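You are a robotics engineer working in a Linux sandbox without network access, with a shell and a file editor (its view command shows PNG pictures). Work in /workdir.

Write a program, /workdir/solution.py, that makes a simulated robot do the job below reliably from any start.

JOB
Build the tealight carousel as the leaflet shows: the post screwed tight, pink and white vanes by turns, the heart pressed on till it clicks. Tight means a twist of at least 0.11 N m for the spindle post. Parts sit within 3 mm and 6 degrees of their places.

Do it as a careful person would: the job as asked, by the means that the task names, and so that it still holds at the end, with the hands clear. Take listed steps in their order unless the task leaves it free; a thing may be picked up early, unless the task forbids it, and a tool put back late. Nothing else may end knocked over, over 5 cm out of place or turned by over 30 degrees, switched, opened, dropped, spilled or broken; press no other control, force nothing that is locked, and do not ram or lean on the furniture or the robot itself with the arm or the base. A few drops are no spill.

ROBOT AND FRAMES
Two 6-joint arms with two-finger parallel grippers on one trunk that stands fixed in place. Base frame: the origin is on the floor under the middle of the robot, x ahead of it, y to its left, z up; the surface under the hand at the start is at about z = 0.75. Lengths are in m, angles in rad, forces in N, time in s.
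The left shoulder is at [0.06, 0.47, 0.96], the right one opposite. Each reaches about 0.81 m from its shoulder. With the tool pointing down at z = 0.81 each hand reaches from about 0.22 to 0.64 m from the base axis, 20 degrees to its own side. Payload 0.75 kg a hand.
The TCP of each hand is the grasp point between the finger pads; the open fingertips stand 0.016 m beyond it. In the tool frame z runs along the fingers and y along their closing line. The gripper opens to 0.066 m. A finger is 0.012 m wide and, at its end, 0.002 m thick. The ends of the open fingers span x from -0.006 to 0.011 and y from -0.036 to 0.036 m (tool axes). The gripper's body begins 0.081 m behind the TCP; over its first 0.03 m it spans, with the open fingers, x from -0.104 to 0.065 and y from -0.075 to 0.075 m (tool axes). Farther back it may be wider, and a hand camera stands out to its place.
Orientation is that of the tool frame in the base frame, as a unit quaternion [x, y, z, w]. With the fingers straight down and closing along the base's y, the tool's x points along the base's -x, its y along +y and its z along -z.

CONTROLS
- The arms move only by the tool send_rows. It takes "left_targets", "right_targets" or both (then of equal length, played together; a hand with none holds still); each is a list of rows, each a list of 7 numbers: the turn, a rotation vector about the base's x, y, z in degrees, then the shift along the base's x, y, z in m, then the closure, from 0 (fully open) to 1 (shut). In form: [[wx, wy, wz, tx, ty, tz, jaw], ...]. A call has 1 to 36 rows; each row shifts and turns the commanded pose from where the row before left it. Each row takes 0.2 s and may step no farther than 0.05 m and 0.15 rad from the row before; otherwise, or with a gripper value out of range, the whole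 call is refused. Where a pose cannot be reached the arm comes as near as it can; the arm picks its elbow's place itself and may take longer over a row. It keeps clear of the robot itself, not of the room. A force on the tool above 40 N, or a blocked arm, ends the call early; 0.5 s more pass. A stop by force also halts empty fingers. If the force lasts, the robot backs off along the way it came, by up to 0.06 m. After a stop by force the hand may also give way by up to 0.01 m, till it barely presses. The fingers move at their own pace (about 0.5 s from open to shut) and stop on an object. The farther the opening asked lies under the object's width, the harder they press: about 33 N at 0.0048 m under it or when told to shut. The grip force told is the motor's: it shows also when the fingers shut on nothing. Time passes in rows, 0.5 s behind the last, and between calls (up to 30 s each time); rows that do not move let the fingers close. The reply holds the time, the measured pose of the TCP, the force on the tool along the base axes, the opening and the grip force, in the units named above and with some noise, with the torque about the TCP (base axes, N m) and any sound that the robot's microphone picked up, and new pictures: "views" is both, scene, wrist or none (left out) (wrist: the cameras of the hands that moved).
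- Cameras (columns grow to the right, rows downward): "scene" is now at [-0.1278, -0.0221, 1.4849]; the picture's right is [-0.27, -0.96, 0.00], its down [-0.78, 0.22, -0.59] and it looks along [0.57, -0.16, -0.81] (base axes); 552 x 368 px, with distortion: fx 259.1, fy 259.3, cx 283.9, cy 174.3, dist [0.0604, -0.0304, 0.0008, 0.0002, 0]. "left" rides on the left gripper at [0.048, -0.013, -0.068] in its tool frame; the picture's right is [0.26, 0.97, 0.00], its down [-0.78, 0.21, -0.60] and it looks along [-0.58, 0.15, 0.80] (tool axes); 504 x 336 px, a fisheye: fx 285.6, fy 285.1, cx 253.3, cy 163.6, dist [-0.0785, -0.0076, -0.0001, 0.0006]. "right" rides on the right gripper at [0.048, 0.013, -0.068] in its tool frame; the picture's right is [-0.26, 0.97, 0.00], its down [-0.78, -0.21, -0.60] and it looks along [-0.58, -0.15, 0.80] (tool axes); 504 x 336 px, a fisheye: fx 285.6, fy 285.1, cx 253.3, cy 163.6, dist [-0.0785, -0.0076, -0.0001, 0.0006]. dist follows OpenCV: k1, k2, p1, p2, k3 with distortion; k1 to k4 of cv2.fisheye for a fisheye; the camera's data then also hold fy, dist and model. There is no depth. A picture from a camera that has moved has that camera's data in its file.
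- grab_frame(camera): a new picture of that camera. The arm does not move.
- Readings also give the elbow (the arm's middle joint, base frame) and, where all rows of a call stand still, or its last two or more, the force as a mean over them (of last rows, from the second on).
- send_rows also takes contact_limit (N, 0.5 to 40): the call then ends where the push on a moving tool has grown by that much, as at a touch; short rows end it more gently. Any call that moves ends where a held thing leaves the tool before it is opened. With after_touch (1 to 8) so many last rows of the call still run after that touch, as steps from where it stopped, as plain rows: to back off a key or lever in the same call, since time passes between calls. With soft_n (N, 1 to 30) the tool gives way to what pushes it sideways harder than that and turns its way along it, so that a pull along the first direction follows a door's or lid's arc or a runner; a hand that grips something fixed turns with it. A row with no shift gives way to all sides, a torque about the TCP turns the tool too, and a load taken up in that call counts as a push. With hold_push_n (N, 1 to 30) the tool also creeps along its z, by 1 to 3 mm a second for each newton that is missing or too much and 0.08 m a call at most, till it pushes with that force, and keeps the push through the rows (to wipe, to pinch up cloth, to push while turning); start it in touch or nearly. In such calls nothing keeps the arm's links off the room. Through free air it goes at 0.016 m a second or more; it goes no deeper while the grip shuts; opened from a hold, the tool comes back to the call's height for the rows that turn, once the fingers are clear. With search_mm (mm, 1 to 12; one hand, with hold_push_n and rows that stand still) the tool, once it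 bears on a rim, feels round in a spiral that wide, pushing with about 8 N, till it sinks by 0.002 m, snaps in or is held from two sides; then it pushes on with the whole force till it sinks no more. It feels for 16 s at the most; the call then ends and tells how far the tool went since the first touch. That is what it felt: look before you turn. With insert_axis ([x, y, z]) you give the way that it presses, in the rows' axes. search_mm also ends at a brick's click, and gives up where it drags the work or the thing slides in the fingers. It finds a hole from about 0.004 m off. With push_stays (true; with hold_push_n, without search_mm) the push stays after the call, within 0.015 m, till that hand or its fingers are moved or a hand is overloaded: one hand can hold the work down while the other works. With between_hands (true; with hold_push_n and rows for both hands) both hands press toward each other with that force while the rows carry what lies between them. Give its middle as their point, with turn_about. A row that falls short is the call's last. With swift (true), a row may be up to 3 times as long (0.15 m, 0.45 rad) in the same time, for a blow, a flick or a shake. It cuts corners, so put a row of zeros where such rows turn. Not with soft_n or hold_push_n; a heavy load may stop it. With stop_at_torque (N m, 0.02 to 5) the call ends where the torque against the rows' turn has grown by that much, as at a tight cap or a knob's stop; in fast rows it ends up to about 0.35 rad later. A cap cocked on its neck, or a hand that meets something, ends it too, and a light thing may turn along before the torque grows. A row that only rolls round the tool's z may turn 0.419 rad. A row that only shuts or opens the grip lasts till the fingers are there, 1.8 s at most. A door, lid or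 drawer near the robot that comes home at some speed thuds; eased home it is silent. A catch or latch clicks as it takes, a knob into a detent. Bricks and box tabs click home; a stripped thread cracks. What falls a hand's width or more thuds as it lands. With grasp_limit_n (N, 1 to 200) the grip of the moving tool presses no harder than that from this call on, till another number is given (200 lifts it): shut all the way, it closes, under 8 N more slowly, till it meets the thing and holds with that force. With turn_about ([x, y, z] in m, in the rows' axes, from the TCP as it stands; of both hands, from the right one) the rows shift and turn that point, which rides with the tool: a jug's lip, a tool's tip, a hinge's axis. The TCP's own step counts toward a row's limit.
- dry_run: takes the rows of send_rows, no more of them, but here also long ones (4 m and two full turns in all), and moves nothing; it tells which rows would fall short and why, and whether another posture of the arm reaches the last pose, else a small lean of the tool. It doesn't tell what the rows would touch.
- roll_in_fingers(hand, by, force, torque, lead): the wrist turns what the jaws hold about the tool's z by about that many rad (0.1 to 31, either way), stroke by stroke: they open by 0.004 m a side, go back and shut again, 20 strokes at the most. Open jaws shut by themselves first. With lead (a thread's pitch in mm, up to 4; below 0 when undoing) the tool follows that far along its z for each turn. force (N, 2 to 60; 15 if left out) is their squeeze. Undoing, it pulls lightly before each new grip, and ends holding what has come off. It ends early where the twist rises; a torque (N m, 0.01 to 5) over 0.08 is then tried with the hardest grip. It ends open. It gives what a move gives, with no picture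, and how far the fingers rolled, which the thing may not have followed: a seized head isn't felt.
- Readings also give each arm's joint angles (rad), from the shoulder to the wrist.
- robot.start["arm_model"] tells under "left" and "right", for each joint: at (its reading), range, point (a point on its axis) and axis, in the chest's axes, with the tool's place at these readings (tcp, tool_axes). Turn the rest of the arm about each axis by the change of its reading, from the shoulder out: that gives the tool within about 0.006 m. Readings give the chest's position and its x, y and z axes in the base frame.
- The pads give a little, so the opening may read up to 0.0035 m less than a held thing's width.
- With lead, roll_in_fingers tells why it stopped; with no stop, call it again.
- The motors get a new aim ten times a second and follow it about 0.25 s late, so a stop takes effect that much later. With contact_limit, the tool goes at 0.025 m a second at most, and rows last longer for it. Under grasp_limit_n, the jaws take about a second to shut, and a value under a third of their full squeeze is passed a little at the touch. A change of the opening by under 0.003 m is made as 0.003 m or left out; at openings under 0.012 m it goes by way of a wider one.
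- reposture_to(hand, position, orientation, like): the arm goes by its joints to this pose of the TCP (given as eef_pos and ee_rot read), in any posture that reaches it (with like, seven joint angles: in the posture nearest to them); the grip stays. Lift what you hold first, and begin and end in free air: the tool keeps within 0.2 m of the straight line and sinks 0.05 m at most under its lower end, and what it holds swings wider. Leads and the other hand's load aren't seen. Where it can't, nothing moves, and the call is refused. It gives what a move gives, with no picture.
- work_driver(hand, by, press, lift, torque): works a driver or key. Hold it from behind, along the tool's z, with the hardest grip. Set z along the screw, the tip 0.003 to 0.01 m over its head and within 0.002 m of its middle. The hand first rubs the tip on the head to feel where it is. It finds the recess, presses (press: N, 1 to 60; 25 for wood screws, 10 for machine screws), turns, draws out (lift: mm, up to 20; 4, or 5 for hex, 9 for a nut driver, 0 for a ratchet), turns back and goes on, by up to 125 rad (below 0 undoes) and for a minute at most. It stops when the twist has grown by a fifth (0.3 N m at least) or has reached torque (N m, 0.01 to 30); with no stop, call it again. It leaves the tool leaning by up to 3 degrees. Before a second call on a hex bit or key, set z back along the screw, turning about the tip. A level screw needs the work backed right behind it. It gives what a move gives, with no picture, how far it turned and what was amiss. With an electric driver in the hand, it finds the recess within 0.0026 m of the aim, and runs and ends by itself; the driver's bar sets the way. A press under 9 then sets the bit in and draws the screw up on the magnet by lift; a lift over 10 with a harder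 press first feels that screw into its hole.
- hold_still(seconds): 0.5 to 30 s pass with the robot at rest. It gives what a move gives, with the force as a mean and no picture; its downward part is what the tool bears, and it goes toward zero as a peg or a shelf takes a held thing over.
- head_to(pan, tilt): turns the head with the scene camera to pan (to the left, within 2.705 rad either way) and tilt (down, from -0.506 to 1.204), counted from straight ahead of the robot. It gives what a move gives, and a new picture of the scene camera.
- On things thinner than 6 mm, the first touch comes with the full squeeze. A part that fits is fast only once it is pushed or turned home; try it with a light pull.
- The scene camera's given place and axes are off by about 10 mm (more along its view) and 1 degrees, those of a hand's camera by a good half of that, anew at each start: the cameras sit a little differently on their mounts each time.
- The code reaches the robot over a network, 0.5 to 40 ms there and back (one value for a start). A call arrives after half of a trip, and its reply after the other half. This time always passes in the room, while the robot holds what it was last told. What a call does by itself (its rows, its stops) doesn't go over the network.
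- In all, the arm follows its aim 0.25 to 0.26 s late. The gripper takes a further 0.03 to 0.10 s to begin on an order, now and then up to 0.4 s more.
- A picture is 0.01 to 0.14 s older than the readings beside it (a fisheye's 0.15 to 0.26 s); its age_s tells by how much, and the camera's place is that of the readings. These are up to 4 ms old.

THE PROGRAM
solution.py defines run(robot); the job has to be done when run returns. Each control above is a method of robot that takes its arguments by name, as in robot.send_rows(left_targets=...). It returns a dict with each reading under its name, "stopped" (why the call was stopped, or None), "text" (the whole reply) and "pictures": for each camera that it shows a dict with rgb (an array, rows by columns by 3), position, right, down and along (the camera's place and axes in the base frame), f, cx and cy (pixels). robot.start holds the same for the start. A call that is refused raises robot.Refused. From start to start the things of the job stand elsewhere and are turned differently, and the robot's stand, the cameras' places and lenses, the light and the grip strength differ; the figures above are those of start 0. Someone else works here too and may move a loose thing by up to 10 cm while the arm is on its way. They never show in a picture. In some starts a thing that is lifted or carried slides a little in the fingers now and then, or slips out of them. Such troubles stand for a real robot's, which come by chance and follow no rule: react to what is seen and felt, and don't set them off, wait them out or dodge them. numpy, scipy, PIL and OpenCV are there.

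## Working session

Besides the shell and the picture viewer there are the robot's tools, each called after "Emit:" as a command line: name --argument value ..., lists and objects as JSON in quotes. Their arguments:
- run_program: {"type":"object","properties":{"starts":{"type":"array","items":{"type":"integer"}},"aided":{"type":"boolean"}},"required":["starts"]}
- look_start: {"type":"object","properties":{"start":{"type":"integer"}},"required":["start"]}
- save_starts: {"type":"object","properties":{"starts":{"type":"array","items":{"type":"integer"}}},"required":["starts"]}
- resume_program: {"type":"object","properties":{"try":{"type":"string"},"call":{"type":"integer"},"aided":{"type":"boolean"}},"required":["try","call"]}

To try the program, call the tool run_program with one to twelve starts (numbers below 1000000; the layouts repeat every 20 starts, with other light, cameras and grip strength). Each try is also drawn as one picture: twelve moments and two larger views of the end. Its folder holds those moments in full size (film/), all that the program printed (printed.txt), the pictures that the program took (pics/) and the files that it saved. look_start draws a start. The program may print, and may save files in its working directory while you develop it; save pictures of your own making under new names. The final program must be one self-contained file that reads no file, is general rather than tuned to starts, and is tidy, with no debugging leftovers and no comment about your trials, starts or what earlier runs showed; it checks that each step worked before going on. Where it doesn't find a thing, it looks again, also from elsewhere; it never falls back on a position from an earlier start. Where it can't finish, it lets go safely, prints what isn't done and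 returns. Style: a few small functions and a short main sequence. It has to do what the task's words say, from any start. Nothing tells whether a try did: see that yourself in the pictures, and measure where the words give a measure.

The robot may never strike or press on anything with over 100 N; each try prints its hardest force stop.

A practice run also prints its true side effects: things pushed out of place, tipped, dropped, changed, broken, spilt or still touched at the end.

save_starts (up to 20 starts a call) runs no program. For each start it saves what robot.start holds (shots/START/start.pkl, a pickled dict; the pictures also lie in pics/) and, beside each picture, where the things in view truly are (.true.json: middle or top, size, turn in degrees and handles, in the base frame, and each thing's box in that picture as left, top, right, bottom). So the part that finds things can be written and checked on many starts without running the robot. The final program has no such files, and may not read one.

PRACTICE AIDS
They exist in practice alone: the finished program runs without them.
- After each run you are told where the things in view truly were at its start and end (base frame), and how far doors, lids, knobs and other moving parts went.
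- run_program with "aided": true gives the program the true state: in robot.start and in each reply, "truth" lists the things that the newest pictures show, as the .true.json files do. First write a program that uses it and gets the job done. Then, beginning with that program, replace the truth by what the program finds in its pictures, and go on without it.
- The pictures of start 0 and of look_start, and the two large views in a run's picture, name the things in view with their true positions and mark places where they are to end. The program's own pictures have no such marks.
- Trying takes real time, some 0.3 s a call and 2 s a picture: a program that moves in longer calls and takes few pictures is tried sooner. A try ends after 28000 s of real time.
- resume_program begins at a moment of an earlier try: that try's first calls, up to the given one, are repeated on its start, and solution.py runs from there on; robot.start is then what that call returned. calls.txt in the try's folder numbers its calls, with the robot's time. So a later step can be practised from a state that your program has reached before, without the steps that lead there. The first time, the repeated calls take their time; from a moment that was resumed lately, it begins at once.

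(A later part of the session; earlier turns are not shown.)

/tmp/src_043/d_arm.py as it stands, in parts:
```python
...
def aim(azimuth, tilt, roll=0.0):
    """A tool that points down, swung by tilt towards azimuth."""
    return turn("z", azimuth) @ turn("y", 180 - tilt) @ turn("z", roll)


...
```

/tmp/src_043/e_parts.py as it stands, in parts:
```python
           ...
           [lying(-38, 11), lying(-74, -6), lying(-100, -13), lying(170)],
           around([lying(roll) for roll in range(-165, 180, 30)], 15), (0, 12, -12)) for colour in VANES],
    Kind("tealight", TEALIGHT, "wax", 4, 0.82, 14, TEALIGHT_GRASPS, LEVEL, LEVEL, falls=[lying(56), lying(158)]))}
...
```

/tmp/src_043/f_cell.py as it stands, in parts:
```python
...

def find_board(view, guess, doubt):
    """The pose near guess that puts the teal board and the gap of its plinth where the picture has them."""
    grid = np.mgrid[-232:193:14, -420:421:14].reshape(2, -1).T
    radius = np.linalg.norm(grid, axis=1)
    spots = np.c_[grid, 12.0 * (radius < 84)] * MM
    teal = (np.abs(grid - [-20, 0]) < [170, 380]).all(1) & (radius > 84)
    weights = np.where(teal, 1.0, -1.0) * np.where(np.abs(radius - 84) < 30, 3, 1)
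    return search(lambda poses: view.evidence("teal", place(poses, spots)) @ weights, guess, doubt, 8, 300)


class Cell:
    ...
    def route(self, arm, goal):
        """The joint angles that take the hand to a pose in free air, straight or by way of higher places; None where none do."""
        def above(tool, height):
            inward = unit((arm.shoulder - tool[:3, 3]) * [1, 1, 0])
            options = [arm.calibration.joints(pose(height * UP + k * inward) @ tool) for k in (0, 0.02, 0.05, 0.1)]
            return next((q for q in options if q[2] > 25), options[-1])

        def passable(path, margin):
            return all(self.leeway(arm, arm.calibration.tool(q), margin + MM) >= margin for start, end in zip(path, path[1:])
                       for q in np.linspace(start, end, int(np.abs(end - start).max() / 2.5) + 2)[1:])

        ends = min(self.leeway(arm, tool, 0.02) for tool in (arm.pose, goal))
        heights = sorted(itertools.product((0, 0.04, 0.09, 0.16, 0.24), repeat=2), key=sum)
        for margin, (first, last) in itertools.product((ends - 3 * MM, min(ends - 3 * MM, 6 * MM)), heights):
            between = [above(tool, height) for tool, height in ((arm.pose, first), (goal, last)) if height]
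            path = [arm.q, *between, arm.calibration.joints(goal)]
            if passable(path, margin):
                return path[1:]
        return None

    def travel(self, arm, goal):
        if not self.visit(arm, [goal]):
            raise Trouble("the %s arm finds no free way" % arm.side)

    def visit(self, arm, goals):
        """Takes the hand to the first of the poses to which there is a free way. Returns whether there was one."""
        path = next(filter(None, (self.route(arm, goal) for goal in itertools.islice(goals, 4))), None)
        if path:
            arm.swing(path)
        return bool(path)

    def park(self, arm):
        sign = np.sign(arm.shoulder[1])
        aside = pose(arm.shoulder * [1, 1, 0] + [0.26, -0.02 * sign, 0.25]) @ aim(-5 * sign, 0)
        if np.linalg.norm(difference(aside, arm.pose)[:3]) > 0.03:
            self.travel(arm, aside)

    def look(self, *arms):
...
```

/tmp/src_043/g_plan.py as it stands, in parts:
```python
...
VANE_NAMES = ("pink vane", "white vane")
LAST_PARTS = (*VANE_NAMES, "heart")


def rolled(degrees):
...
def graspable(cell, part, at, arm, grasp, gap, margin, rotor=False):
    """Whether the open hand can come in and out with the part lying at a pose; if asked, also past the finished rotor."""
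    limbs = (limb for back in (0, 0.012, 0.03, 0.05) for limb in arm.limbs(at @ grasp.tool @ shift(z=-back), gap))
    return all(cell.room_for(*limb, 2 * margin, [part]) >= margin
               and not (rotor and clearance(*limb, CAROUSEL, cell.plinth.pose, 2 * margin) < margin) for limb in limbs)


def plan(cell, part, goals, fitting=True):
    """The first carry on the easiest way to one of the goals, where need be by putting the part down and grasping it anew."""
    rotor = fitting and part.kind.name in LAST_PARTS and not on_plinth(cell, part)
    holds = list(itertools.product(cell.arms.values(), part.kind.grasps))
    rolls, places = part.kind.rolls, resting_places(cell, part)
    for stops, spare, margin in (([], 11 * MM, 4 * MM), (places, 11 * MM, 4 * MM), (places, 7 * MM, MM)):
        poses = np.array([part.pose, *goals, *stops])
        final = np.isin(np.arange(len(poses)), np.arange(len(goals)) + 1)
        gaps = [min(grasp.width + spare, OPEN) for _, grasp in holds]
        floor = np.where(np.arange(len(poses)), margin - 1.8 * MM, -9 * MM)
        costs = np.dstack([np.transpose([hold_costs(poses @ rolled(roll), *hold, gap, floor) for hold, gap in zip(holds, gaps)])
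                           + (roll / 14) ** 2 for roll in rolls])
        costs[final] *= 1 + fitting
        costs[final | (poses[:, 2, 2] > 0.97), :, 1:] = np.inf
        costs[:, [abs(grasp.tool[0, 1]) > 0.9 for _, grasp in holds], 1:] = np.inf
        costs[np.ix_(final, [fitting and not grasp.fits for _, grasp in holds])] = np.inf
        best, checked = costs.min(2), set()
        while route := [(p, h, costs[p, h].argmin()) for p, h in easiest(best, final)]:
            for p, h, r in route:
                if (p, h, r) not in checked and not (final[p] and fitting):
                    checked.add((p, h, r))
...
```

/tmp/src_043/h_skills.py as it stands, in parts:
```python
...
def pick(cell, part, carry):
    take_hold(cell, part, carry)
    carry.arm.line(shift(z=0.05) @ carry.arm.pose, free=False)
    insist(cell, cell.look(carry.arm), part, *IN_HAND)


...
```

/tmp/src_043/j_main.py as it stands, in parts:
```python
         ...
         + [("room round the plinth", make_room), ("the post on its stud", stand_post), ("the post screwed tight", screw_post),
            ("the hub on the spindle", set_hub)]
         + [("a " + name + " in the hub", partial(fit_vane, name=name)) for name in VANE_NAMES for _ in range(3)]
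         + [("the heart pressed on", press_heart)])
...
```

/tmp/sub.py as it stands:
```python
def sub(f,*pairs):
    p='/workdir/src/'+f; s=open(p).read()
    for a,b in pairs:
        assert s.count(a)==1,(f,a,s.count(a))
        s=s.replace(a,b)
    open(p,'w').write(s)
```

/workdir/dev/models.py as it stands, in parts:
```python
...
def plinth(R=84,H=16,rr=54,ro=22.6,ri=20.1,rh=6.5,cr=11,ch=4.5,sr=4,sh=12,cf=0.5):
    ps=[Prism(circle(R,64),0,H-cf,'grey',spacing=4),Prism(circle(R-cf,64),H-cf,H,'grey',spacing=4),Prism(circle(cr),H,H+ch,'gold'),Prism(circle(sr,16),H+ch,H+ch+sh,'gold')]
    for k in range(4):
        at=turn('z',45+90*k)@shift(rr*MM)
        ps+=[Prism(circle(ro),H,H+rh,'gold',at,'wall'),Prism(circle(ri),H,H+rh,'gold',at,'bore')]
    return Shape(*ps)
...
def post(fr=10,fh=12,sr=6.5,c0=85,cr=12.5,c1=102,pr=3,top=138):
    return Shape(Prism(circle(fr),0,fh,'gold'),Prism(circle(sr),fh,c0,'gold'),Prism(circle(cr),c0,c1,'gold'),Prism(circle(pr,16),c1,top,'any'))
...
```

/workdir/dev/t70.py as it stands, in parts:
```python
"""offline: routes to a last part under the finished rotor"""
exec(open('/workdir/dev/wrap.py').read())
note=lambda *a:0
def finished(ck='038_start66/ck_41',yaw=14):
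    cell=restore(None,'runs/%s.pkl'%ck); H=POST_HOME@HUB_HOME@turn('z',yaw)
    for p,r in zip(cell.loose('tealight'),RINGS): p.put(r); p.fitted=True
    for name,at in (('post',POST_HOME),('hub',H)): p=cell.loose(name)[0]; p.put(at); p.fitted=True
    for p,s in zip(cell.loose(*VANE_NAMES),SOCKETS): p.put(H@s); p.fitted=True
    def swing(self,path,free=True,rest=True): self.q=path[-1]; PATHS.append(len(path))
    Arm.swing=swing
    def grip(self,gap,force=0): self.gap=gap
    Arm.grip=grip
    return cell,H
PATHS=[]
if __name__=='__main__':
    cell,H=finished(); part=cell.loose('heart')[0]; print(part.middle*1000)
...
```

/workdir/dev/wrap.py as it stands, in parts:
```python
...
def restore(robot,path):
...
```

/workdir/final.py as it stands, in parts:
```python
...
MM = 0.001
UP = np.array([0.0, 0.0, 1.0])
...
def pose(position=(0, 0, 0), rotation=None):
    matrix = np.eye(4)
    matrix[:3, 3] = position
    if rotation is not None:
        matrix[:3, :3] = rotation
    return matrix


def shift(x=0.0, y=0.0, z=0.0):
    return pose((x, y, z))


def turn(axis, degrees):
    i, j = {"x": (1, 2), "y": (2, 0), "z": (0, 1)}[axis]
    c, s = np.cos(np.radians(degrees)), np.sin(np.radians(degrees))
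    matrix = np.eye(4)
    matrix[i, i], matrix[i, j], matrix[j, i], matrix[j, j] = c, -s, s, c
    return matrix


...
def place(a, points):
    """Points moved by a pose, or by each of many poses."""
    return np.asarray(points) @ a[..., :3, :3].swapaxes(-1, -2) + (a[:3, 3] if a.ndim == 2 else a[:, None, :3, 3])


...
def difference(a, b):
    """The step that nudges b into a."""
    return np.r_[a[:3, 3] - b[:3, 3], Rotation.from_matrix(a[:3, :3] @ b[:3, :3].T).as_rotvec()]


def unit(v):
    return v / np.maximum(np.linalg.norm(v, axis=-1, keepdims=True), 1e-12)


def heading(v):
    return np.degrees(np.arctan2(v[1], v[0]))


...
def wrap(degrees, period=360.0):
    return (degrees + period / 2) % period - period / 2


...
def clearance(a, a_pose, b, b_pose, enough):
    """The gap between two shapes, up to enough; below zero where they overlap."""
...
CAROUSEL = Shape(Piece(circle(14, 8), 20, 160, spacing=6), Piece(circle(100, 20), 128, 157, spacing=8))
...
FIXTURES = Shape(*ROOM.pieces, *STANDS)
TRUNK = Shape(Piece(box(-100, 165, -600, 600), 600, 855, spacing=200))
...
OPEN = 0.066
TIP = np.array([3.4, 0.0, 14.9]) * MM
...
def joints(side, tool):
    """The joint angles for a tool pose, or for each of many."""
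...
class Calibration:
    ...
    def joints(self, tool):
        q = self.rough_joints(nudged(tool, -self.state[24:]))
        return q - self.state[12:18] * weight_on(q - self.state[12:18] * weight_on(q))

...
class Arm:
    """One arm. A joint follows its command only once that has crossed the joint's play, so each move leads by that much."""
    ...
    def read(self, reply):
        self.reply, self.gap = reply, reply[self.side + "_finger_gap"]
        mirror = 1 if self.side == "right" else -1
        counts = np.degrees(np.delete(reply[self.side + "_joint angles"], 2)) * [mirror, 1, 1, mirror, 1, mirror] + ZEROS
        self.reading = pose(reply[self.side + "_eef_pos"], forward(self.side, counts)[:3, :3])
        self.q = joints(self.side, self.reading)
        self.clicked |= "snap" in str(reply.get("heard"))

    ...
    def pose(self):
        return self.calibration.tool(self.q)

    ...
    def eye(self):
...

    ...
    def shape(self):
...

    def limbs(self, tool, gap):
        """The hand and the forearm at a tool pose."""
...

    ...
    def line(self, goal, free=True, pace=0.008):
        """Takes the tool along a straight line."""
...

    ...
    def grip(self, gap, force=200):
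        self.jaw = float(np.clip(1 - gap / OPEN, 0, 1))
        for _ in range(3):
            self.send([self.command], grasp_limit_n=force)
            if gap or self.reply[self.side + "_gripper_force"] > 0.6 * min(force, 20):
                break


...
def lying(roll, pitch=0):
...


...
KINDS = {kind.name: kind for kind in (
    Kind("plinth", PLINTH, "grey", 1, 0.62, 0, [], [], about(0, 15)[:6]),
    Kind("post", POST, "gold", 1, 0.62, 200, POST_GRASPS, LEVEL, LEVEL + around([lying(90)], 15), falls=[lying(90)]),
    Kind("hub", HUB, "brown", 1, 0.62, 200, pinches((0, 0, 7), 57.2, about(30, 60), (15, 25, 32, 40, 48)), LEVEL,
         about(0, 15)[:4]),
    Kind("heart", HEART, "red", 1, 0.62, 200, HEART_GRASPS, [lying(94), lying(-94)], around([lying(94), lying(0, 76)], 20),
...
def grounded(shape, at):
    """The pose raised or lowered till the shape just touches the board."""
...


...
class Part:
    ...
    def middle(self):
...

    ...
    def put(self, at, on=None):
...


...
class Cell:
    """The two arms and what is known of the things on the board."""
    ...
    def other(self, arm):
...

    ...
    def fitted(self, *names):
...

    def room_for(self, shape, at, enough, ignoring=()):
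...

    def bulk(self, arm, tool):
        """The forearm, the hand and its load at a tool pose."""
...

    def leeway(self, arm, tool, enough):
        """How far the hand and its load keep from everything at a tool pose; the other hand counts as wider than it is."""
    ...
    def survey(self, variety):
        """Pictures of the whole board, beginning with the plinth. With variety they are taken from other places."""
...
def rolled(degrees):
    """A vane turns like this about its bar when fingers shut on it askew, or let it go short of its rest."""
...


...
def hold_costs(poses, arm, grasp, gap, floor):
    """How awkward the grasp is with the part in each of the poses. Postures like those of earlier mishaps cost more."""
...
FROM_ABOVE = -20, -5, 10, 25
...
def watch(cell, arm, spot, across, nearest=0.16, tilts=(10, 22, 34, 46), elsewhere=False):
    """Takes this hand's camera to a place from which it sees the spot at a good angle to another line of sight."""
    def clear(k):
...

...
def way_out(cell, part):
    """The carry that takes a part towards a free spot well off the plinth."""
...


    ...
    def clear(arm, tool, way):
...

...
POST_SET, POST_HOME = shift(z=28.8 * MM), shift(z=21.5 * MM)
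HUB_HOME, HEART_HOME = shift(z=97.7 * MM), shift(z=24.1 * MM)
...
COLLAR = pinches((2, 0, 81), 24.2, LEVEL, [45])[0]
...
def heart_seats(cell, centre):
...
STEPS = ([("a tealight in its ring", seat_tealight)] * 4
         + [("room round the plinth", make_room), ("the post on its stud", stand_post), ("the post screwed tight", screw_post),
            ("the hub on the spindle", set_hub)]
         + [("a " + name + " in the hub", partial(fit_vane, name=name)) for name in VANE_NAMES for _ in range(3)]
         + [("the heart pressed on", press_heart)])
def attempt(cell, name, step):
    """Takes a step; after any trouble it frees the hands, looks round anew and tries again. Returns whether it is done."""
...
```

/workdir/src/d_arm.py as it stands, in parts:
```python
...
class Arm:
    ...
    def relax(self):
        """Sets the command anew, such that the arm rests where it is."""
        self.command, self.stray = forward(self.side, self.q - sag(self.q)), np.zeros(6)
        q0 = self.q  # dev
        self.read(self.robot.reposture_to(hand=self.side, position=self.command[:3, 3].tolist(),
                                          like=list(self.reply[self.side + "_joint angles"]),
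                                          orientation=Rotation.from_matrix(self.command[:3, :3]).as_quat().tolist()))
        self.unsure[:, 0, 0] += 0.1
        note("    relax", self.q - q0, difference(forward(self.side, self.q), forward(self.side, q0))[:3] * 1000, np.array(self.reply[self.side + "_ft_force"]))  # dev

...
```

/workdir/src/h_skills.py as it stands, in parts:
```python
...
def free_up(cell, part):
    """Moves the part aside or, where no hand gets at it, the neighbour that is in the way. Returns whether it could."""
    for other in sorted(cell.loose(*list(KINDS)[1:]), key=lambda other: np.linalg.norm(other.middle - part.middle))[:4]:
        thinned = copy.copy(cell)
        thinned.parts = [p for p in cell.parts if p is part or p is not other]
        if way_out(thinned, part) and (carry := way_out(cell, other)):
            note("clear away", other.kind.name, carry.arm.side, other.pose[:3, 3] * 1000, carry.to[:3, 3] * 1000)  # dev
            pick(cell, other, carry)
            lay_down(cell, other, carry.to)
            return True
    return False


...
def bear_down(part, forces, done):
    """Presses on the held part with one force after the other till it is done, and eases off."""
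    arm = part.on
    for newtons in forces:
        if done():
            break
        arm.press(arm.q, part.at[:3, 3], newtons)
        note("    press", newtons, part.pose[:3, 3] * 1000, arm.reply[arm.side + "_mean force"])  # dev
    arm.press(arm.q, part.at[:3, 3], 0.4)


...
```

View /workdir/v/a.png

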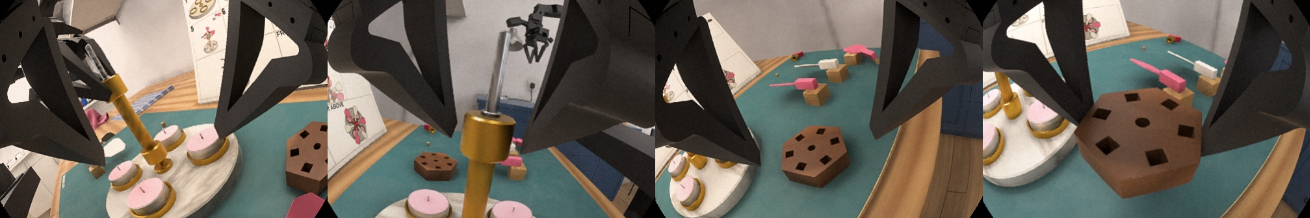

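```bash
cd /workdir; export OMP_NUM_THREADS=1; python - <<'EOF'
import glob,re
best={}
for d in sorted(glob.glob('/workdir/runs/0[34][0-9]_start*')):
    n=int(d.split('start')[-1]); c=[f for f in glob.glob(d+'/ck_*.pkl') if 36<=int(f.split('_')[-1][:-4])<=45]
    if c and int(d.split('/')[-1][:3])>=34: best[n%20]=c[0][14:-4]
print(sorted(best.items()))
EOF
sed -n 1,36p dev/wrap.py | cut -c1-180
```

```text
[(0, '035_start60/ck_41'), (1, '035_start61/ck_41'), (2, '035_start62/ck_41'), (3, '035_start63/ck_41'), (4, '035_start64/ck_41'), (6, '042_start86/ck_41'), (7, '042_start87/ck_41'), (8, '042_start88/ck_44'), (9, '042_start89/ck_41'), (10, '042_start90/ck_41'), (11, '042_start91/ck_41'), (12, '042_start92/ck_41'), (13, '042_start93/ck_41'), (14, '042_start94/ck_41'), (15, '042_start95/ck_41'), (16, '042_start96/ck_41'), (17, '042_start97/ck_41'), (18, '035_start58/ck_41'), (19, '035_start59/ck_41')]
exec(open('/workdir/dev/lib.py').read())
T0=time.time()
def log(*a): print(*a,file=open('log.txt','a'))
ROBOT=None
def note(*a):
    log('[%d %.0fs %.0fr]'%(ROBOT.n,ROBOT.last['time'],time.time()-T0),*[np.round(x,2) if isinstance(x,np.ndarray) else (round(x,4) if isinstance(x,float) else x) for x in a])
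NS=[0]
import traceback
def show(cell,views,part,found,shape):
    NS[0]+=1; os.makedirs('fits',exist_ok=True); d=difference(found.pose,part.pose)
    note('   fit %03d'%NS[0],part.kind.name,'sup %.2f n %d'%(found.support,found.count),d[:3]*1000,np.degrees(d[3:]).round(1),'sd',np.sqrt(np.diag(found.doubt))[:3]*1000)
    scr=[(BOARD,np.eye(4))]+[(p.shape,p.pose) for p in cell.parts if p is not part]
    if views: pickle.dump(([(v.key,v.pose,[(round(s.gapmm),a) for s,a in v.screens if hasattr(s,'gapmm')]) for v in views],part.kind.name,part.pose,found.pose,[(p.kind.name,p.pose)
    if views: cv2.imwrite('fits/%03d.jpg'%NS[0],np.hstack([draw(v,[(shape,found.pose)],3,(480,400),scr) for v in sorted(views,key=lambda v:np.linalg.norm(v.pose[:3,3]-part.middle)*
class Rec:
    """counts calls and keeps the replies"""
    def __init__(s,robot,n=0):
        global ROBOT; ROBOT=s
        s.r=robot; s.start=robot.start; s.Refused=robot.Refused; s.n=n; s.last=robot.start; s.truth={}
    def __getattr__(s,k):
        if k.startswith('__'): raise AttributeError(k)
        f=getattr(s.r,k)
        def g(*a,**kw):
            s.n+=1; r=f(*a,**kw)
            if 'time' in r: s.last=r
            if k=='send_rows': pickle.dump((s.n,kw,{x:y for x,y in r.items() if x not in('pictures','text')}),open('calls.pkl','ab'))
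            if r.get('stopped'): note('STOPPED',r['stopped'])
            for key in r:
                if 'heard' in key and r[key]: note('SOUND',key,r[key])
            return r
        return g
def checkpoint(cell,name=''):
    A={h:({k:v for k,v in a.__dict__.items() if k not in('robot','calibration','reply')},a.calibration.__dict__) for h,a in cell.arms.items()}
    P=[(p.kind.name,p.at,p.on and (p.on.side if p.held else cell.parts.index(p.on)),p.fitted,p.grasp) for p in cell.parts]
    P=[x[:4]+(x[4] and tuple(x[4]),) for x in P]
    pickle.dump((ROBOT.n,inverse(cell.base),A,P),open('ck_%d.pkl'%ROBOT.n,'wb')); note('CHECKPOINT',name)
```

```bash
cd /workdir; export OMP_NUM_THREADS=1; cat > dev/dry.py <<'EOF'
"""offline dry run of the whole sequence: real planning and routes, perfect perception and motion. args: layout:seed (seed 0 = as it was)"""
exec(open('/workdir/dev/wrap.py').read())
import sys,inspect
CK=dict([(0, '035_start60/ck_41'), (1, '035_start61/ck_41'), (2, '035_start62/ck_41'), (3, '035_start63/ck_41'), (4, '035_start64/ck_41'), (5,'035_start65/ck_41'),(6, '042_start86/ck_41'), (7, '042_start87/ck_41'), (8, '042_start88/ck_44'), (9, '042_start89/ck_41'), (10, '042_start90/ck_41'), (11, '042_start91/ck_41'), (12, '042_start92/ck_41'), (13, '042_start93/ck_41'), (14, '042_start94/ck_41'), (15, '042_start95/ck_41'), (16, '042_start96/ck_41'), (17, '042_start97/ck_41'), (18, '035_start58/ck_41'), (19, '035_start59/ck_41')])
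if not os.path.exists('/workdir/runs/035_start65'): CK[5]=glob.glob('/workdir/runs/03[34]_start[24]5/ck_4*.pkl')[0][14:-4] if glob.glob('/workdir/runs/03[34]_start[24]5/ck_4*.pkl') else CK[4]
OUT=[]; S=type('S',(),dict(cell=None,part=None,width=0,near={},carries=0))
def note(*a):
    if a[0]=='clear away': OUT.append('[%s]'%a[1][:2])
    if a[0]=='drag': OUT.append('drag')
    if a[0]=='TROUBLE':
        fr=[x.split(' in ')[-1].strip() for x in a[2].split('|') if 'line' in x and ' in ' in x and 'File' in x]
        OUT.append('!%s(%s)'%(str(a[1])[:40],'>'.join(fr[-3:])))
checkpoint=lambda *a:0; truth=lambda *a:0; show=lambda *a:0
_print=print
def print(*a,**k): pass
def swing(self,path,free=True,rest=True):
    who=[f.function for f in inspect.stack(0)[1:5]]
    if who[0] not in('visit',):
        cell=S.cell; other=cell.other(self)
        for q in path[::2]+[path[-1]]:
            tool=self.calibration.tool(q); ign=[S.part]+([p for p in cell.parts if p.fitted and 'vane' in p.kind.name] if 'spin' in who else [])
            for p in cell.parts:
                if p in ign or p.held: continue
                c=min(clearance(*l,p.shape,p.pose,MM) for l in self.limbs(tool,self.gap))
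                c2=min([clearance(x.shape,tool@x.at,p.shape,p.pose,MM) for x in cell.parts if x.on is self and (not p.fitted and p is not cell.plinth or 'vane' in p.kind.name)],default=1)
                for cc,w in ((c,'hand'),(c2,'load')):
                    if cc<-0.7*MM: key='%s:%s/%s-%s'%(S.part.kind.name[:6],who[1] if who[0]=='line' else who[0],w,p.kind.name[:6]); S.near[key]=min(S.near.get(key,0),round(cc*1000))
            c=min(clearance(*l,*m,MM) for l in self.limbs(tool,self.gap) for m in other.limbs(other.pose,other.gap))
            if c<0: key='%s:%s/arms'%(S.part.kind.name[:6],who[1]); S.near[key]=min(S.near.get(key,0),round(c*1000))
    self.q=path[-1]
Arm.swing=swing
def goto(self,tool): self.q=self.calibration.joints(tool)
Arm.trim=lambda self,goal,point,within,tries=6:(goto(self,pose(place(goal,point)-place(self.pose,point))@self.pose),True)[1]
Arm.slide=lambda self,offset,point=TIP,free=True,pace=0:goto(self,pose(offset+MM*UP)@self.pose)
def grip(self,gap,force=200): self.gap=min(gap,OPEN) or S.width; self.reply={self.side+k:v for k,v in (('_gripper_force',min(force,30)),('_ft_force',[0,0,0]),('_mean force',0))}
Arm.grip=grip; Arm.relax=lambda self:0
Cell.look=lambda self,*arms:[]
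def sight(*a,**k): return True
def measure(cell,arm,part,base,goal): return difference(part.pose,base.pose@goal)
_close_in=close_in
def close_in(part,arm,grasp,tool): S.part=part; S.width=grasp.width; S.carries+=1; _close_in(part,arm,grasp,tool)
def bear_down(part,forces,done):
    if part.kind.name=='heart': part.on.clicked=True; goto(part.on,shift(z=(S.cell.fitted('hub')[0].pose@HEART_HOME)[2,3]-part.pose[2,3])@part.on.pose)
_let_go=let_go
def let_go(part,on=None):
    _let_go(part,on); S.width=0
    if part.kind.name=='tealight' and on: part.at[2,3]=.016
def find_again(cell,arm,p):
    arm.grip(OPEN); watch(cell,arm,p.middle,arm.eye-p.middle,tilts=FROM_ABOVE); at=p.pose
    at=max([at@rolled(-r) for r in p.kind.rolls],key=lambda a:max(a[2,:3]@r[2,:3] for r in p.kind.rests))
    if 'vane' in p.kind.name and abs(heading(at[2,[2,1]])+100)<3: at=pose(at[:3,3])@turn('z',heading(at[:3,0]))@lying(-74,-6)
    p.put(grounded(p.shape,at))
def find_rotor(*a): pass
_stroke=stroke
def stroke(cell,arm,post,start,end,force,look=False):
    S.part=post; S.width=COLLAR.width
    if look or force>10: _stroke(cell,arm,post,start,end,force,look)
    post.at=POST_HOME; S.width=0
def take_stock(cell):
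    cell.survey(variety=True)
def shuffle(cell,rng,count):
    loose=cell.parts[1:]
    for p in rng.choice(loose,count,replace=False):
        for _ in range(200):
            rest=p.pose if p.pose[2,3]<.016 and ('vane' in p.kind.name or p.kind.name=='heart') else p.kind.rests[1 if 'vane' in p.kind.name else 0]
            mid=p.middle[:2]+rng.uniform(-.12,.12,2); at=turn('z',rng.uniform(0,360))@pose(rotation=rest[:3,:3])@pose(-p.shape.middle); at=shift(*mid)@grounded(p.shape,at)
            if -.18<mid[0]<.145 and abs(mid[1])<.37 and np.linalg.norm(mid)>.1 and cell.room_for(p.shape,shift(z=.002)@at,3*MM,[p])>2.5*MM: p.put(at); break
class R:
    class Refused(Exception): pass
def setup(arg):
    n,seed=map(int,arg.split(':')); cell=S.cell=restore(None,'runs/%s.pkl'%CK[n]); cell.robot=R; rng=np.random.default_rng([n,seed]); OUT.clear(); S.near={}; S.carries=0; S.part=cell.plinth
    for a in cell.arms.values(): a.grip(OPEN)
    if seed: shuffle(cell,rng,9)
    return cell
if __name__=='__main__':
  for arg in sys.argv[1:]:
    cell=setup(arg); t=time.time(); steps=list(STEPS)
    while steps and attempt(cell,*steps[0]): steps.pop(0)
    T=[(k,len(list(g))) for k,g in itertools.groupby(OUT)]
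    _print(arg,'FAILED '+steps[0][0] if steps else 'ok',S.carries,'%.0fs'%(time.time()-t),' '.join(k+('x%d'%c if c>1 else '') for k,c in T),S.near or '',flush=True)
EOF
(timeout 560 python dev/dry.py 6:0 0:0 1:0 2:0 > /tmp/d1.txt 2>&1 &  timeout 560 python dev/dry.py 3:0 4:0 7:0 8:0 > /tmp/d2.txt 2>&1; wait); cut -c1-400 /tmp/d1.txt /tmp/d2.txt
```

```text
6:0 FAILED the heart pressed on 18 54s [pi] !the left arm finds no free way(pick>take_hold>travel)x8 
0:0 ok 21 29s drag {'white :drag_out/hand-white ': -4}
1:0 ok 22 25s [pi] 
2:0 ok 21 21s [pi] 
3:0 ok 21 32s  
4:0 ok 18 19s  
7:0 ok 18 19s  
8:0 ok 23 26s [he] [pi] [wh] 
```

```bash
cd /workdir; export OMP_NUM_THREADS=1; python - <<'EOF'
exec(open('/tmp/sub.py').read())
sub('f_cell.py',('''        """The joint angles that take the hand to a pose in free air, straight or by way of higher places; None where none do."""
        def above(tool, height):
            inward = unit((arm.shoulder - tool[:3, 3]) * [1, 1, 0])
            options = [arm.calibration.joints(pose(height * UP + k * inward) @ tool) for k in (0, 0.02, 0.05, 0.1)]
            return next((q for q in options if q[2] > 25), options[-1])
''','''        """The joint angles that take the hand to a pose in free air, straight or by way of higher places; None where none do."""
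        def clear_of(tool, back, height):
            tool, inward = tool @ shift(z=-back), unit((arm.shoulder - tool[:3, 3]) * [1, 1, 0])
            options = [arm.calibration.joints(pose(height * UP + k * inward) @ tool) for k in (0, 0.02, 0.05, 0.1)]
            above = next((q for q in options if q[2] > 25), options[-1])
            return [arm.calibration.joints(tool)] * bool(back) + [above] * bool(height)
'''),('''        for margin, (first, last) in itertools.product((ends - 3 * MM, min(ends - 3 * MM, 6 * MM)), heights):
            between = [above(tool, height) for tool, height in ((arm.pose, first), (goal, last)) if height]
            path = [arm.q, *between, arm.calibration.joints(goal)]
''','''        for back, margin, (first, last) in itertools.product((0, 0.06), (ends - 3 * MM, min(ends - 3 * MM, 6 * MM)), heights):
            path = [arm.q, *clear_of(arm.pose, back, first), *clear_of(goal, back, last)[::-1], arm.calibration.joints(goal)]
'''),('''        if not self.visit(arm, [goal]):
''','''        if not self.visit(arm, [goal]):
            arm.mishaps.append(arm.calibration.joints(goal))
'''))
EOF
sed -i "s/    if a\[0\]=='drag': OUT.append('drag')/    if a[0]=='drag': OUT.append('drag-%s@%d,%d'%(a[1][:2],*a[3][:2]))/" dev/dry.py
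(timeout 570 python dev/dry.py 6:0 0:0 9:0 10:0 11:0 12:0 13:0 14:0 0:1 1:1 2:1 3:1 4:1 5:1 6:1 7:1 8:1 9:1 > /tmp/d1.txt 2>&1 &  timeout 570 python dev/dry.py 15:0 16:0 17:0 18:0 19:0 5:0 10:1 11:1 12:1 13:1 14:1 15:1 16:1 17:1 18:1 19:1 > /tmp/d2.txt 2>&1; wait); cut -c1-330 /tmp/d1.txt /tmp/d2.txt
```

```text
6:0 ok 20 33s [pi] {'heart:pick/hand-pink v': -5}
0:0 ok 21 32s drag-wh@47,210 {'white :drag_out/hand-white ': -4}
9:0 ok 20 19s  
10:0 ok 20 23s  
11:0 ok 19 26s !the right arm finds no free way(take_hold>park>travel) 
12:0 ok 18 19s  
13:0 ok 24 27s [wh] 
14:0 ok 20 21s  
0:1 ok 21 22s  
1:1 ok 22 33s drag-pi@98,-70 {'pink v:drag_out/hand-pink v': -5}
2:1 ok 22 21s [pi] 
3:1 ok 23 23s [wh] {'white :pick/load-pink v': -3}
4:1 ok 21 31s [po] drag-pi@85,-162 {'pink v:drag_out/hand-pink v': -5}
Traceback (most recent call last):
  File "/workdir/dev/dry.py", line 77, in <module>
    cell=setup(arg); t=time.time(); steps=list(STEPS)
  File "/workdir/dev/dry.py", line 71, in setup
    n,seed=map(int,arg.split(':')); cell=S.cell=restore(None,'runs/%s.pkl'%CK[n]); cell.robot=R; rng=np.random.default_rng([n,seed]); OUT.clear(); S.near={}; S.carries=0; S.part=cell.plinth
                                                ~~~~~~~^^^^^^^^^^^^^^^^^^^^^^^^^^
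  File "<string>", line 38, in restore
FileNotFoundError: [Errno 2] No such file or directory: 'runs/035_start65/ck_41.pkl'
15:0 ok 20 26s  
16:0 ok 22 24s [po] [he] 
17:0 ok 21 24s [po] [he] 
18:0 ok 19 21s [he] 
19:0 ok 21 27s  
Traceback (most recent call last):
  File "/workdir/dev/dry.py", line 77, in <module>
    cell=setup(arg); t=time.time(); steps=list(STEPS)
  File "/workdir/dev/dry.py", line 71, in setup
    n,seed=map(int,arg.split(':')); cell=S.cell=restore(None,'runs/%s.pkl'%CK[n]); cell.robot=R; rng=np.random.default_rng([n,seed]); OUT.clear(); S.near={}; S.carries=0; S.part=cell.plinth
                                                ~~~~~~~^^^^^^^^^^^^^^^^^^^^^^^^^^
  File "<string>", line 38, in restore
FileNotFoundError: [Errno 2] No such file or directory: 'runs/035_start65/ck_41.pkl'
```

```bash
cd /workdir; export OMP_NUM_THREADS=1; ls runs/*start{25,45,65,5}/ck_* 2>/dev/null | sort -t_ -k3 -n | head -4; cat > dev/t71.py <<'EOF'
exec(open('/workdir/dev/dry.py').read().split("if __name__")[0])
import copy
_drag=drag_out
def drag_out(cell,part):
    at=part.pose; _print('DRAG',part.kind.name,(part.middle*1000).round(),'yaw %d roll %d pitch %d'%(heading(at[:3,0]),heading(at[2,[2,1]]),np.degrees(-np.arcsin(at[2,0]))),[(p.kind.name,(p.middle[:2]*1000).round().tolist()) for p in cell.parts if not p.fitted and p is not part and np.linalg.norm(p.middle-part.middle)<.15])
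    for arm in cell.arms.values():
        for k,g in enumerate(part.kind.grasps):
            gap=g.width+7*MM; tool=at@g.tool
            if tool[2,2]<-.45:
                c=hold_costs(at[None],arm,g,gap,np.array([-9*MM]))[0]
                if np.isfinite(c):
                    w={}
                    for name,(s,a) in dict(fix=(FIXTURES,np.eye(4)),trunk=(TRUNK,cell.base),rotor=(CAROUSEL,cell.plinth.pose),**{'%s%d'%(p.kind.name[:4],i):(p.shape,p.pose) for i,p in enumerate(cell.parts) if p is not part}).items():
                        d=min(clearance(*l,s,a,2*MM) for b in (0,.012,.03,.05) for l in arm.limbs(tool@shift(z=-b),gap))
                        if d<MM: w[name]=round(d*1000)
                    _print('  ',arm.side,k,'cost %.1f'%c,w)
    raise SystemExit
cell=setup(sys.argv[1]); steps=list(STEPS)
while steps and attempt(cell,*steps[0]): steps.pop(0)
EOF
python dev/t71.py 0:0 > /tmp/a1 2>&1 & python dev/t71.py 4:1 > /tmp/a2 2>&1; wait; python dev/t71.py 1:1 > /tmp/a3 2>&1;  cat /tmp/a1 /tmp/a2 /tmp/a3 | cut -c1-250
```

```text
runs/033_start45/ck_41.pkl
runs/033_start45/ck_69.pkl
runs/035_start65/ck_81.pkl
runs/033_start45/ck_92.pkl
DRAG white vane [ 61. 227.  13.] yaw 54 roll -73 pitch -6 []
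DRAG pink vane [  67. -155.   12.] yaw 159 roll -75 pitch -5 [('white vane', [-34.0, -232.0])]
DRAG pink vane [ 84. -86.  12.] yaw -130 roll -73 pitch -5 [('plinth', [0.0, -0.0])]
```

```bash
cd /workdir; export OMP_NUM_THREADS=1; python - <<'EOF'
exec(open('/tmp/sub.py').read())
sub('g_plan.py',('''    """Whether the open hand can come in and out with the part lying at a pose; if asked, also past the finished rotor."""
    limbs = (limb for back in (0, 0.012, 0.03, 0.05) for limb in arm.limbs(at @ grasp.tool @ shift(z=-back), gap))
''','''    """Whether the hand can come in and lift the part lying at a pose; if asked, also past the finished rotor."""
    tools = [at @ grasp.tool @ shift(z=-back) for back in (0, 0.012, 0.03, 0.05)] + [lift @ at @ grasp.tool for lift in LIFTS]
    limbs = (limb for tool in tools for limb in arm.limbs(tool, gap))
'''),('''LAST_PARTS = (*VANE_NAMES, "heart")
''','''LAST_PARTS = (*VANE_NAMES, "heart")
LIFTS = [shift(z=height) for height in (0.017, 0.034, 0.05)]
'''),('''def plan(cell, part, goals, fitting=True):
    """The first carry on the easiest way to one of the goals, where need be by putting the part down and grasping it anew."""
''','''def covered(cell, part):
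    """Whether the part would take a loose neighbour along if it were lifted."""
    above = [other for other in cell.loose(*LAST_PARTS) if other is not part and other.middle[2] > part.middle[2] + 3 * MM]
    return any(clearance(part.shape, lift @ part.pose, other.shape, other.pose, 0) < -MM for other in above for lift in LIFTS)


def plan(cell, part, goals, fitting=True):
    """The first carry on the easiest way to one of the goals, where need be by putting the part down and grasping it anew."""
    if covered(cell, part):
        return None
'''),('''                           + (roll / 14) ** 2 for roll in rolls])
''','''                           + (roll / 13) ** 4 for roll in rolls])
        costs[1:, :, 3:] = np.inf
'''))
sub('e_parts.py',('(0, 12, -12)) for colour','(0, 12, -12, 24, -24)) for colour'))
sub('h_skills.py',('''    carry.arm.line(shift(z=0.05) @ carry.arm.pose, free=False)
    insist''','''    carry.arm.line(LIFTS[-1] @ carry.arm.pose, free=False)
    insist'''))
EOF
sed -i "s#^if not os.path.exists('/workdir/runs/035_start65').*#CK[5]='035_start65/ck_81'#" dev/dry.py
python - <<'EOF'
p='/workdir/dev/dry.py'; s=open(p).read()
s=s.replace("    if a[0]=='clear away'","    if a[0]=='plan' and abs(int(a[7][5:]))>15: OUT.append('R24')\n    if a[0]=='clear away'")
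open(p,'w').write(s)
EOF
cat > dev/t72.py <<'EOF'
exec(open('/workdir/dev/dry.py').read().split("if __name__")[0])
_travel=Cell.travel
def travel(self,arm,goal):
    try: _travel(self,arm,goal)
    except Trouble:
        o=self.other(arm); _print([f.function for f in inspect.stack(0)[1:6]],arm.side,'from',arm.q.round(),(arm.pose[:3,3]*1000).round(),arm.pose[:3,2].round(2),'to',arm.calibration.joints(goal).round(),(goal[:3,3]*1000).round(),'other',(o.pose[:3,3]*1000).round(),o.pose[:3,2].round(2),'lee',[round(self.leeway(arm,t,.02)*1000,1) for t in (arm.pose,goal)],S.part.kind.name,len(self.fitted(*VANE_NAMES)))
        for h in (.01,.02,.04,.09,.16): _print(h,[(round(self.leeway(arm,t,.02)*1000,1),round(min(self.room_for(*l,.02) for l in self.bulk(arm,t))*1000,1)) for t in (shift(z=h)@arm.pose,arm.pose@shift(z=-h))])
        raise SystemExit
Cell.travel=travel
cell=setup(sys.argv[1]); steps=list(STEPS)
while steps and attempt(cell,*steps[0]): steps.pop(0)
EOF
(timeout 570 python dev/dry.py 6:0 0:0 1:1 4:1 3:1 > /tmp/d1.txt 2>&1 &  timeout 570 python dev/t72.py 11:0 > /tmp/d2.txt 2>&1; wait); cut -c1-330 /tmp/d1.txt /tmp/d2.txt
```

```text
6:0 ok 20 28s [pi] drag-he@128,82 {'white :drag_out/hand-heart': -8}
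0:0 ok 21 23s R24 
1:1 ok 22 43s drag-pi@98,-70 R24 {'pink v:drag_out/hand-pink v': -5}
4:1 ok 21 27s [po] R24 
3:1 ok 23 26s R24 
['park', 'take_hold', 'pick', 'seat_tealight', 'attempt'] right from [47. 53. 57. -2. 59.  2.] [-45. -45.  90.] [ 0.15  0.15 -0.98] to [  0.  -6. 107.  -1.  81.  -5.] [-173. -456.  250.] other [-74.  73. 115.] [ 0.28 -0.48 -0.83] lee [np.float64(8.8), 20.0] tealight 0
0.01 [(np.float64(3.5), 20.0), (np.float64(5.6), 20.0)]
0.02 [(np.float64(-2.2), 20.0), (np.float64(-2.4), 20.0)]
0.04 [(np.float64(-16.7), 20.0), (np.float64(-13.2), 20.0)]
0.09 [(np.float64(-20.4), 20.0), (np.float64(-13.2), 20.0)]
0.16 [(np.float64(7.3), 20.0), (np.float64(19.2), 20.0)]
```

```bash
cd /workdir; export OMP_NUM_THREADS=1; python - <<'EOF'
exec(open('/tmp/sub.py').read())
sub('f_cell.py',('''    def park(self, arm):
        sign = np.sign(arm.shoulder[1])
        aside = pose(arm.shoulder * [1, 1, 0] + [0.26, -0.02 * sign, 0.25]) @ aim(-5 * sign, 0)
        if np.linalg.norm(difference(aside, arm.pose)[:3]) > 0.03:
            self.travel(arm, aside)
''','''    def park(self, arm):
        """Takes the hand aside. Where the other hand bars the way, that goes first."""
        if np.linalg.norm(difference(aside(arm), arm.pose)[:3]) > 0.03 and not self.visit(arm, [aside(arm)]):
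            for hand in (self.other(arm), arm):
                self.travel(hand, aside(hand))
'''),('''def find_board(''','''def aside(arm):
    sign = np.sign(arm.shoulder[1])
    return pose(arm.shoulder * [1, 1, 0] + [0.26, -0.02 * sign, 0.25]) @ aim(-5 * sign, 0)


def find_board('''))
EOF
grep -n "aside" src/d_arm.py src/b_shapes.py | cut -c1-80
cat > dev/t73.py <<'EOF'
exec(open('/workdir/dev/dry.py').read().split("if __name__")[0])
cell=setup(sys.argv[1]); steps=list(STEPS)
for k in range(4): attempt(cell,*steps[k])
part=cell.loose('heart')[0]; H=POST_HOME@HUB_HOME
def why(cell,rotor):
    at=part.pose
    for arm in cell.arms.values():
        for k,g in enumerate(part.kind.grasps):
            gap=min(g.width+7*MM,OPEN); tool=at@g.tool
            c=hold_costs(at[None],arm,g,gap,np.array([-9*MM]))[0]
            if np.isfinite(c):
                w={}
                for name,(s,a) in dict(fix=(FIXTURES,np.eye(4)),trunk=(TRUNK,cell.base),rotor=(CAROUSEL,cell.plinth.pose),**{'%s%d'%(p.kind.name[:4],i):(p.shape,p.pose) for i,p in enumerate(cell.parts) if p is not part}).items():
                    d=min(clearance(*l,s,a,2*MM) for t in [tool@shift(z=-b) for b in (0,.012,.03,.05)]+[l@tool for l in LIFTS] for l in arm.limbs(t,gap))
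                    if d<MM: w[name]=round(d*1000)
                _print('  ',arm.side,k,'cost %.1f'%c,w)
why(cell,True); _print(bool(plan(cell,part,heart_seats(cell,H[:3,3]))),bool(way_out(cell,part)))
for other in sorted(cell.loose(*list(KINDS)[1:]), key=lambda other: np.linalg.norm(other.middle - part.middle))[:4]:
    thinned = copy.copy(cell); thinned.parts = [p for p in cell.parts if p is part or p is not other]
    _print(other.kind.name,(other.middle*1000).round(),bool(way_out(thinned, part)),bool(way_out(cell, other)))
EOF
python dev/t73.py 6:0 | cut -c1-200
```

```text
src/d_arm.py:33:    ahead, aside = cw * forth + sw * left, cw * left - sw * fort
src/d_arm.py:35:    twist, roll = np.arctan2(aside[..., 2], across[..., 2]), np.
src/b_shapes.py:46:        aside = np.sum((self.middle - eye) ** 2) - (unit(poin
src/b_shapes.py:47:        near = np.flatnonzero((aside < (self.radius + 2 * abs
   left 44 cost 2.6 {'rotor': -18, 'post1': -15}
   left 45 cost 2.6 {'rotor': -18, 'post1': -24}
   left 46 cost 0.1 {'rotor': -14, 'post1': -29}
   left 47 cost 0.6 {'rotor': -14, 'post1': -29}
   left 48 cost 1.6 {'rotor': -13, 'post1': -32}
   left 49 cost 1.7 {'fix': -3, 'rotor': -9, 'post1': -29}
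False False
heart [134.  75.   7.] False False
post [ 90. 151.  69.] True False
pink vane [ 60. 276.  13.] False True
white vane [-88. 199.  12.] False True
```

```bash
cd /workdir; export OMP_NUM_THREADS=1; python - <<'EOF'
exec(open('/tmp/sub.py').read())
sub('j_main.py',('''            ("the hub on the spindle", set_hub)]
''','''            ("the hub on the spindle", set_hub), ("room under the rotor", make_room)]
'''))
s=open('/workdir/src/f_cell.py').read().replace('aside(arm)','parked(arm)').replace('aside(hand)','parked(hand)'); open('/workdir/src/f_cell.py','w').write(s)
EOF
A=""; B=""; for n in 0 1 2 3 4 5 6 7 8 9; do A="$A $n:0"; B="$B 1$n:0"; done; for s in 1 2 3; do for n in 0 1 2 3 4 5 6 7 8 9; do A="$A $n:$s"; B="$B 1$n:$s"; done; done
nohup python dev/dry.py $A > /tmp/d1.txt 2>&1 &
nohup python dev/dry.py $B > /tmp/d2.txt 2>&1 &
sleep 570; cat /tmp/d1.txt /tmp/d2.txt | grep -v "s  *$" | cut -c1-300; cat /tmp/d1.txt /tmp/d2.txt | wc -l
```

```text
0:0 ok 21 30s R24 
1:0 ok 20 31s R24 
2:0 ok 20 31s R24 
5:0 ok 22 33s [wh] [he] 
6:0 ok 20 32s [pi] [he] 
8:0 ok 20 27s [he] R24 
1:1 ok 22 56s drag-pi@98,-70 R24 {'pink v:drag_out/hand-pink v': -5}
2:1 ok 21 27s R24 
3:1 ok 23 35s R24 
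4:1 ok 21 33s [po] R24 
5:1 ok 21 33s [he] 
6:1 ok 21 34s [wh] 
7:1 ok 18 28s drag-po@136,44 {'tealig:drag_out/hand-post': -2}
13:0 ok 24 38s [wh] 
14:0 ok 19 28s R24 
16:0 ok 22 31s [po] [he] 
17:0 ok 20 29s [po] [he] R24 
18:0 ok 19 29s [he] 
11:1 ok 23 36s  {'hub:pick/load-pink v': -3}
12:1 ok 19 31s [pi] 
13:1 ok 21 29s R24 
14:1 ok 22 33s [he] [po] [wh] {'tealig:hover/hand-post': -1, 'tealig:back_off/hand-post': -4}
15:1 ok 21 33s drag-hu@98,-99 R24 {'post:drag_out/hand-hub': -8}
16:1 ok 20 34s [he] 
17:1 ok 23 33s !the tealight has shifted too far in the (attempt>seat_tealight>align) [po] [he] [wh] {'tealig:hover/hand-post': -7, 'tealig:free_hands/hand-post': -6}
36
```

```bash
cd /workdir; cat /tmp/d1.txt /tmp/d2.txt | cut -c1-220 | head -120; ps aux | grep dry | head; cmp solution.py /tmp/solution_043.py && echo same; wc -l src/*.py
```

```text
0:0 ok 21 30s R24 
1:0 ok 20 31s R24 
2:0 ok 20 31s R24 
3:0 ok 21 29s  
4:0 ok 18 23s  
5:0 ok 22 33s [wh] [he] 
6:0 ok 20 32s [pi] [he] 
7:0 ok 18 25s  
8:0 ok 20 27s [he] R24 
9:0 ok 20 27s  
0:1 ok 21 33s  
1:1 ok 22 56s drag-pi@98,-70 R24 {'pink v:drag_out/hand-pink v': -5}
2:1 ok 21 27s R24 
3:1 ok 23 35s R24 
4:1 ok 21 33s [po] R24 
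5:1 ok 21 33s [he] 
6:1 ok 21 34s [wh] 
7:1 ok 18 28s drag-po@136,44 {'tealig:drag_out/hand-post': -2}
8:1 ok 19 23s [he] R24 
10:0 ok 20 29s  
11:0 ok 19 26s  
12:0 ok 18 30s  
13:0 ok 24 38s [wh] 
14:0 ok 19 28s R24 
15:0 ok 20 31s  
16:0 ok 22 31s [po] [he] 
17:0 ok 20 29s [po] [he] R24 
18:0 ok 19 29s [he] 
19:0 ok 21 35s  
10:1 ok 20 25s  
11:1 ok 23 36s  {'hub:pick/load-pink v': -3}
12:1 ok 19 31s [pi] 
13:1 ok 21 29s R24 
14:1 ok 22 33s [he] [po] [wh] {'tealig:hover/hand-post': -1, 'tealig:back_off/hand-post': -4}
15:1 ok 21 33s drag-hu@98,-99 R24 {'post:drag_out/hand-hub': -8}
16:1 ok 20 34s [he] 
17:1 ok 23 33s !the tealight has shifted too far in the (attempt>seat_tealight>align) [po] [he] [wh] {'tealig:hover/hand-post': -7, 'tealig:free_hands/hand-post': -6}
agent    13288  0.0  0.0   4320  2668 ?        S    23:58   0:00 grep dry
same
   97 src/a_geometry.py
  161 src/b_shapes.py
  154 src/c_vision.py
  286 src/d_arm.py
  210 src/e_parts.py
  157 src/f_cell.py
  102 src/g_plan.py
  338 src/h_skills.py
  234 src/i_steps.py
  114 src/j_main.py
 1853 total
```

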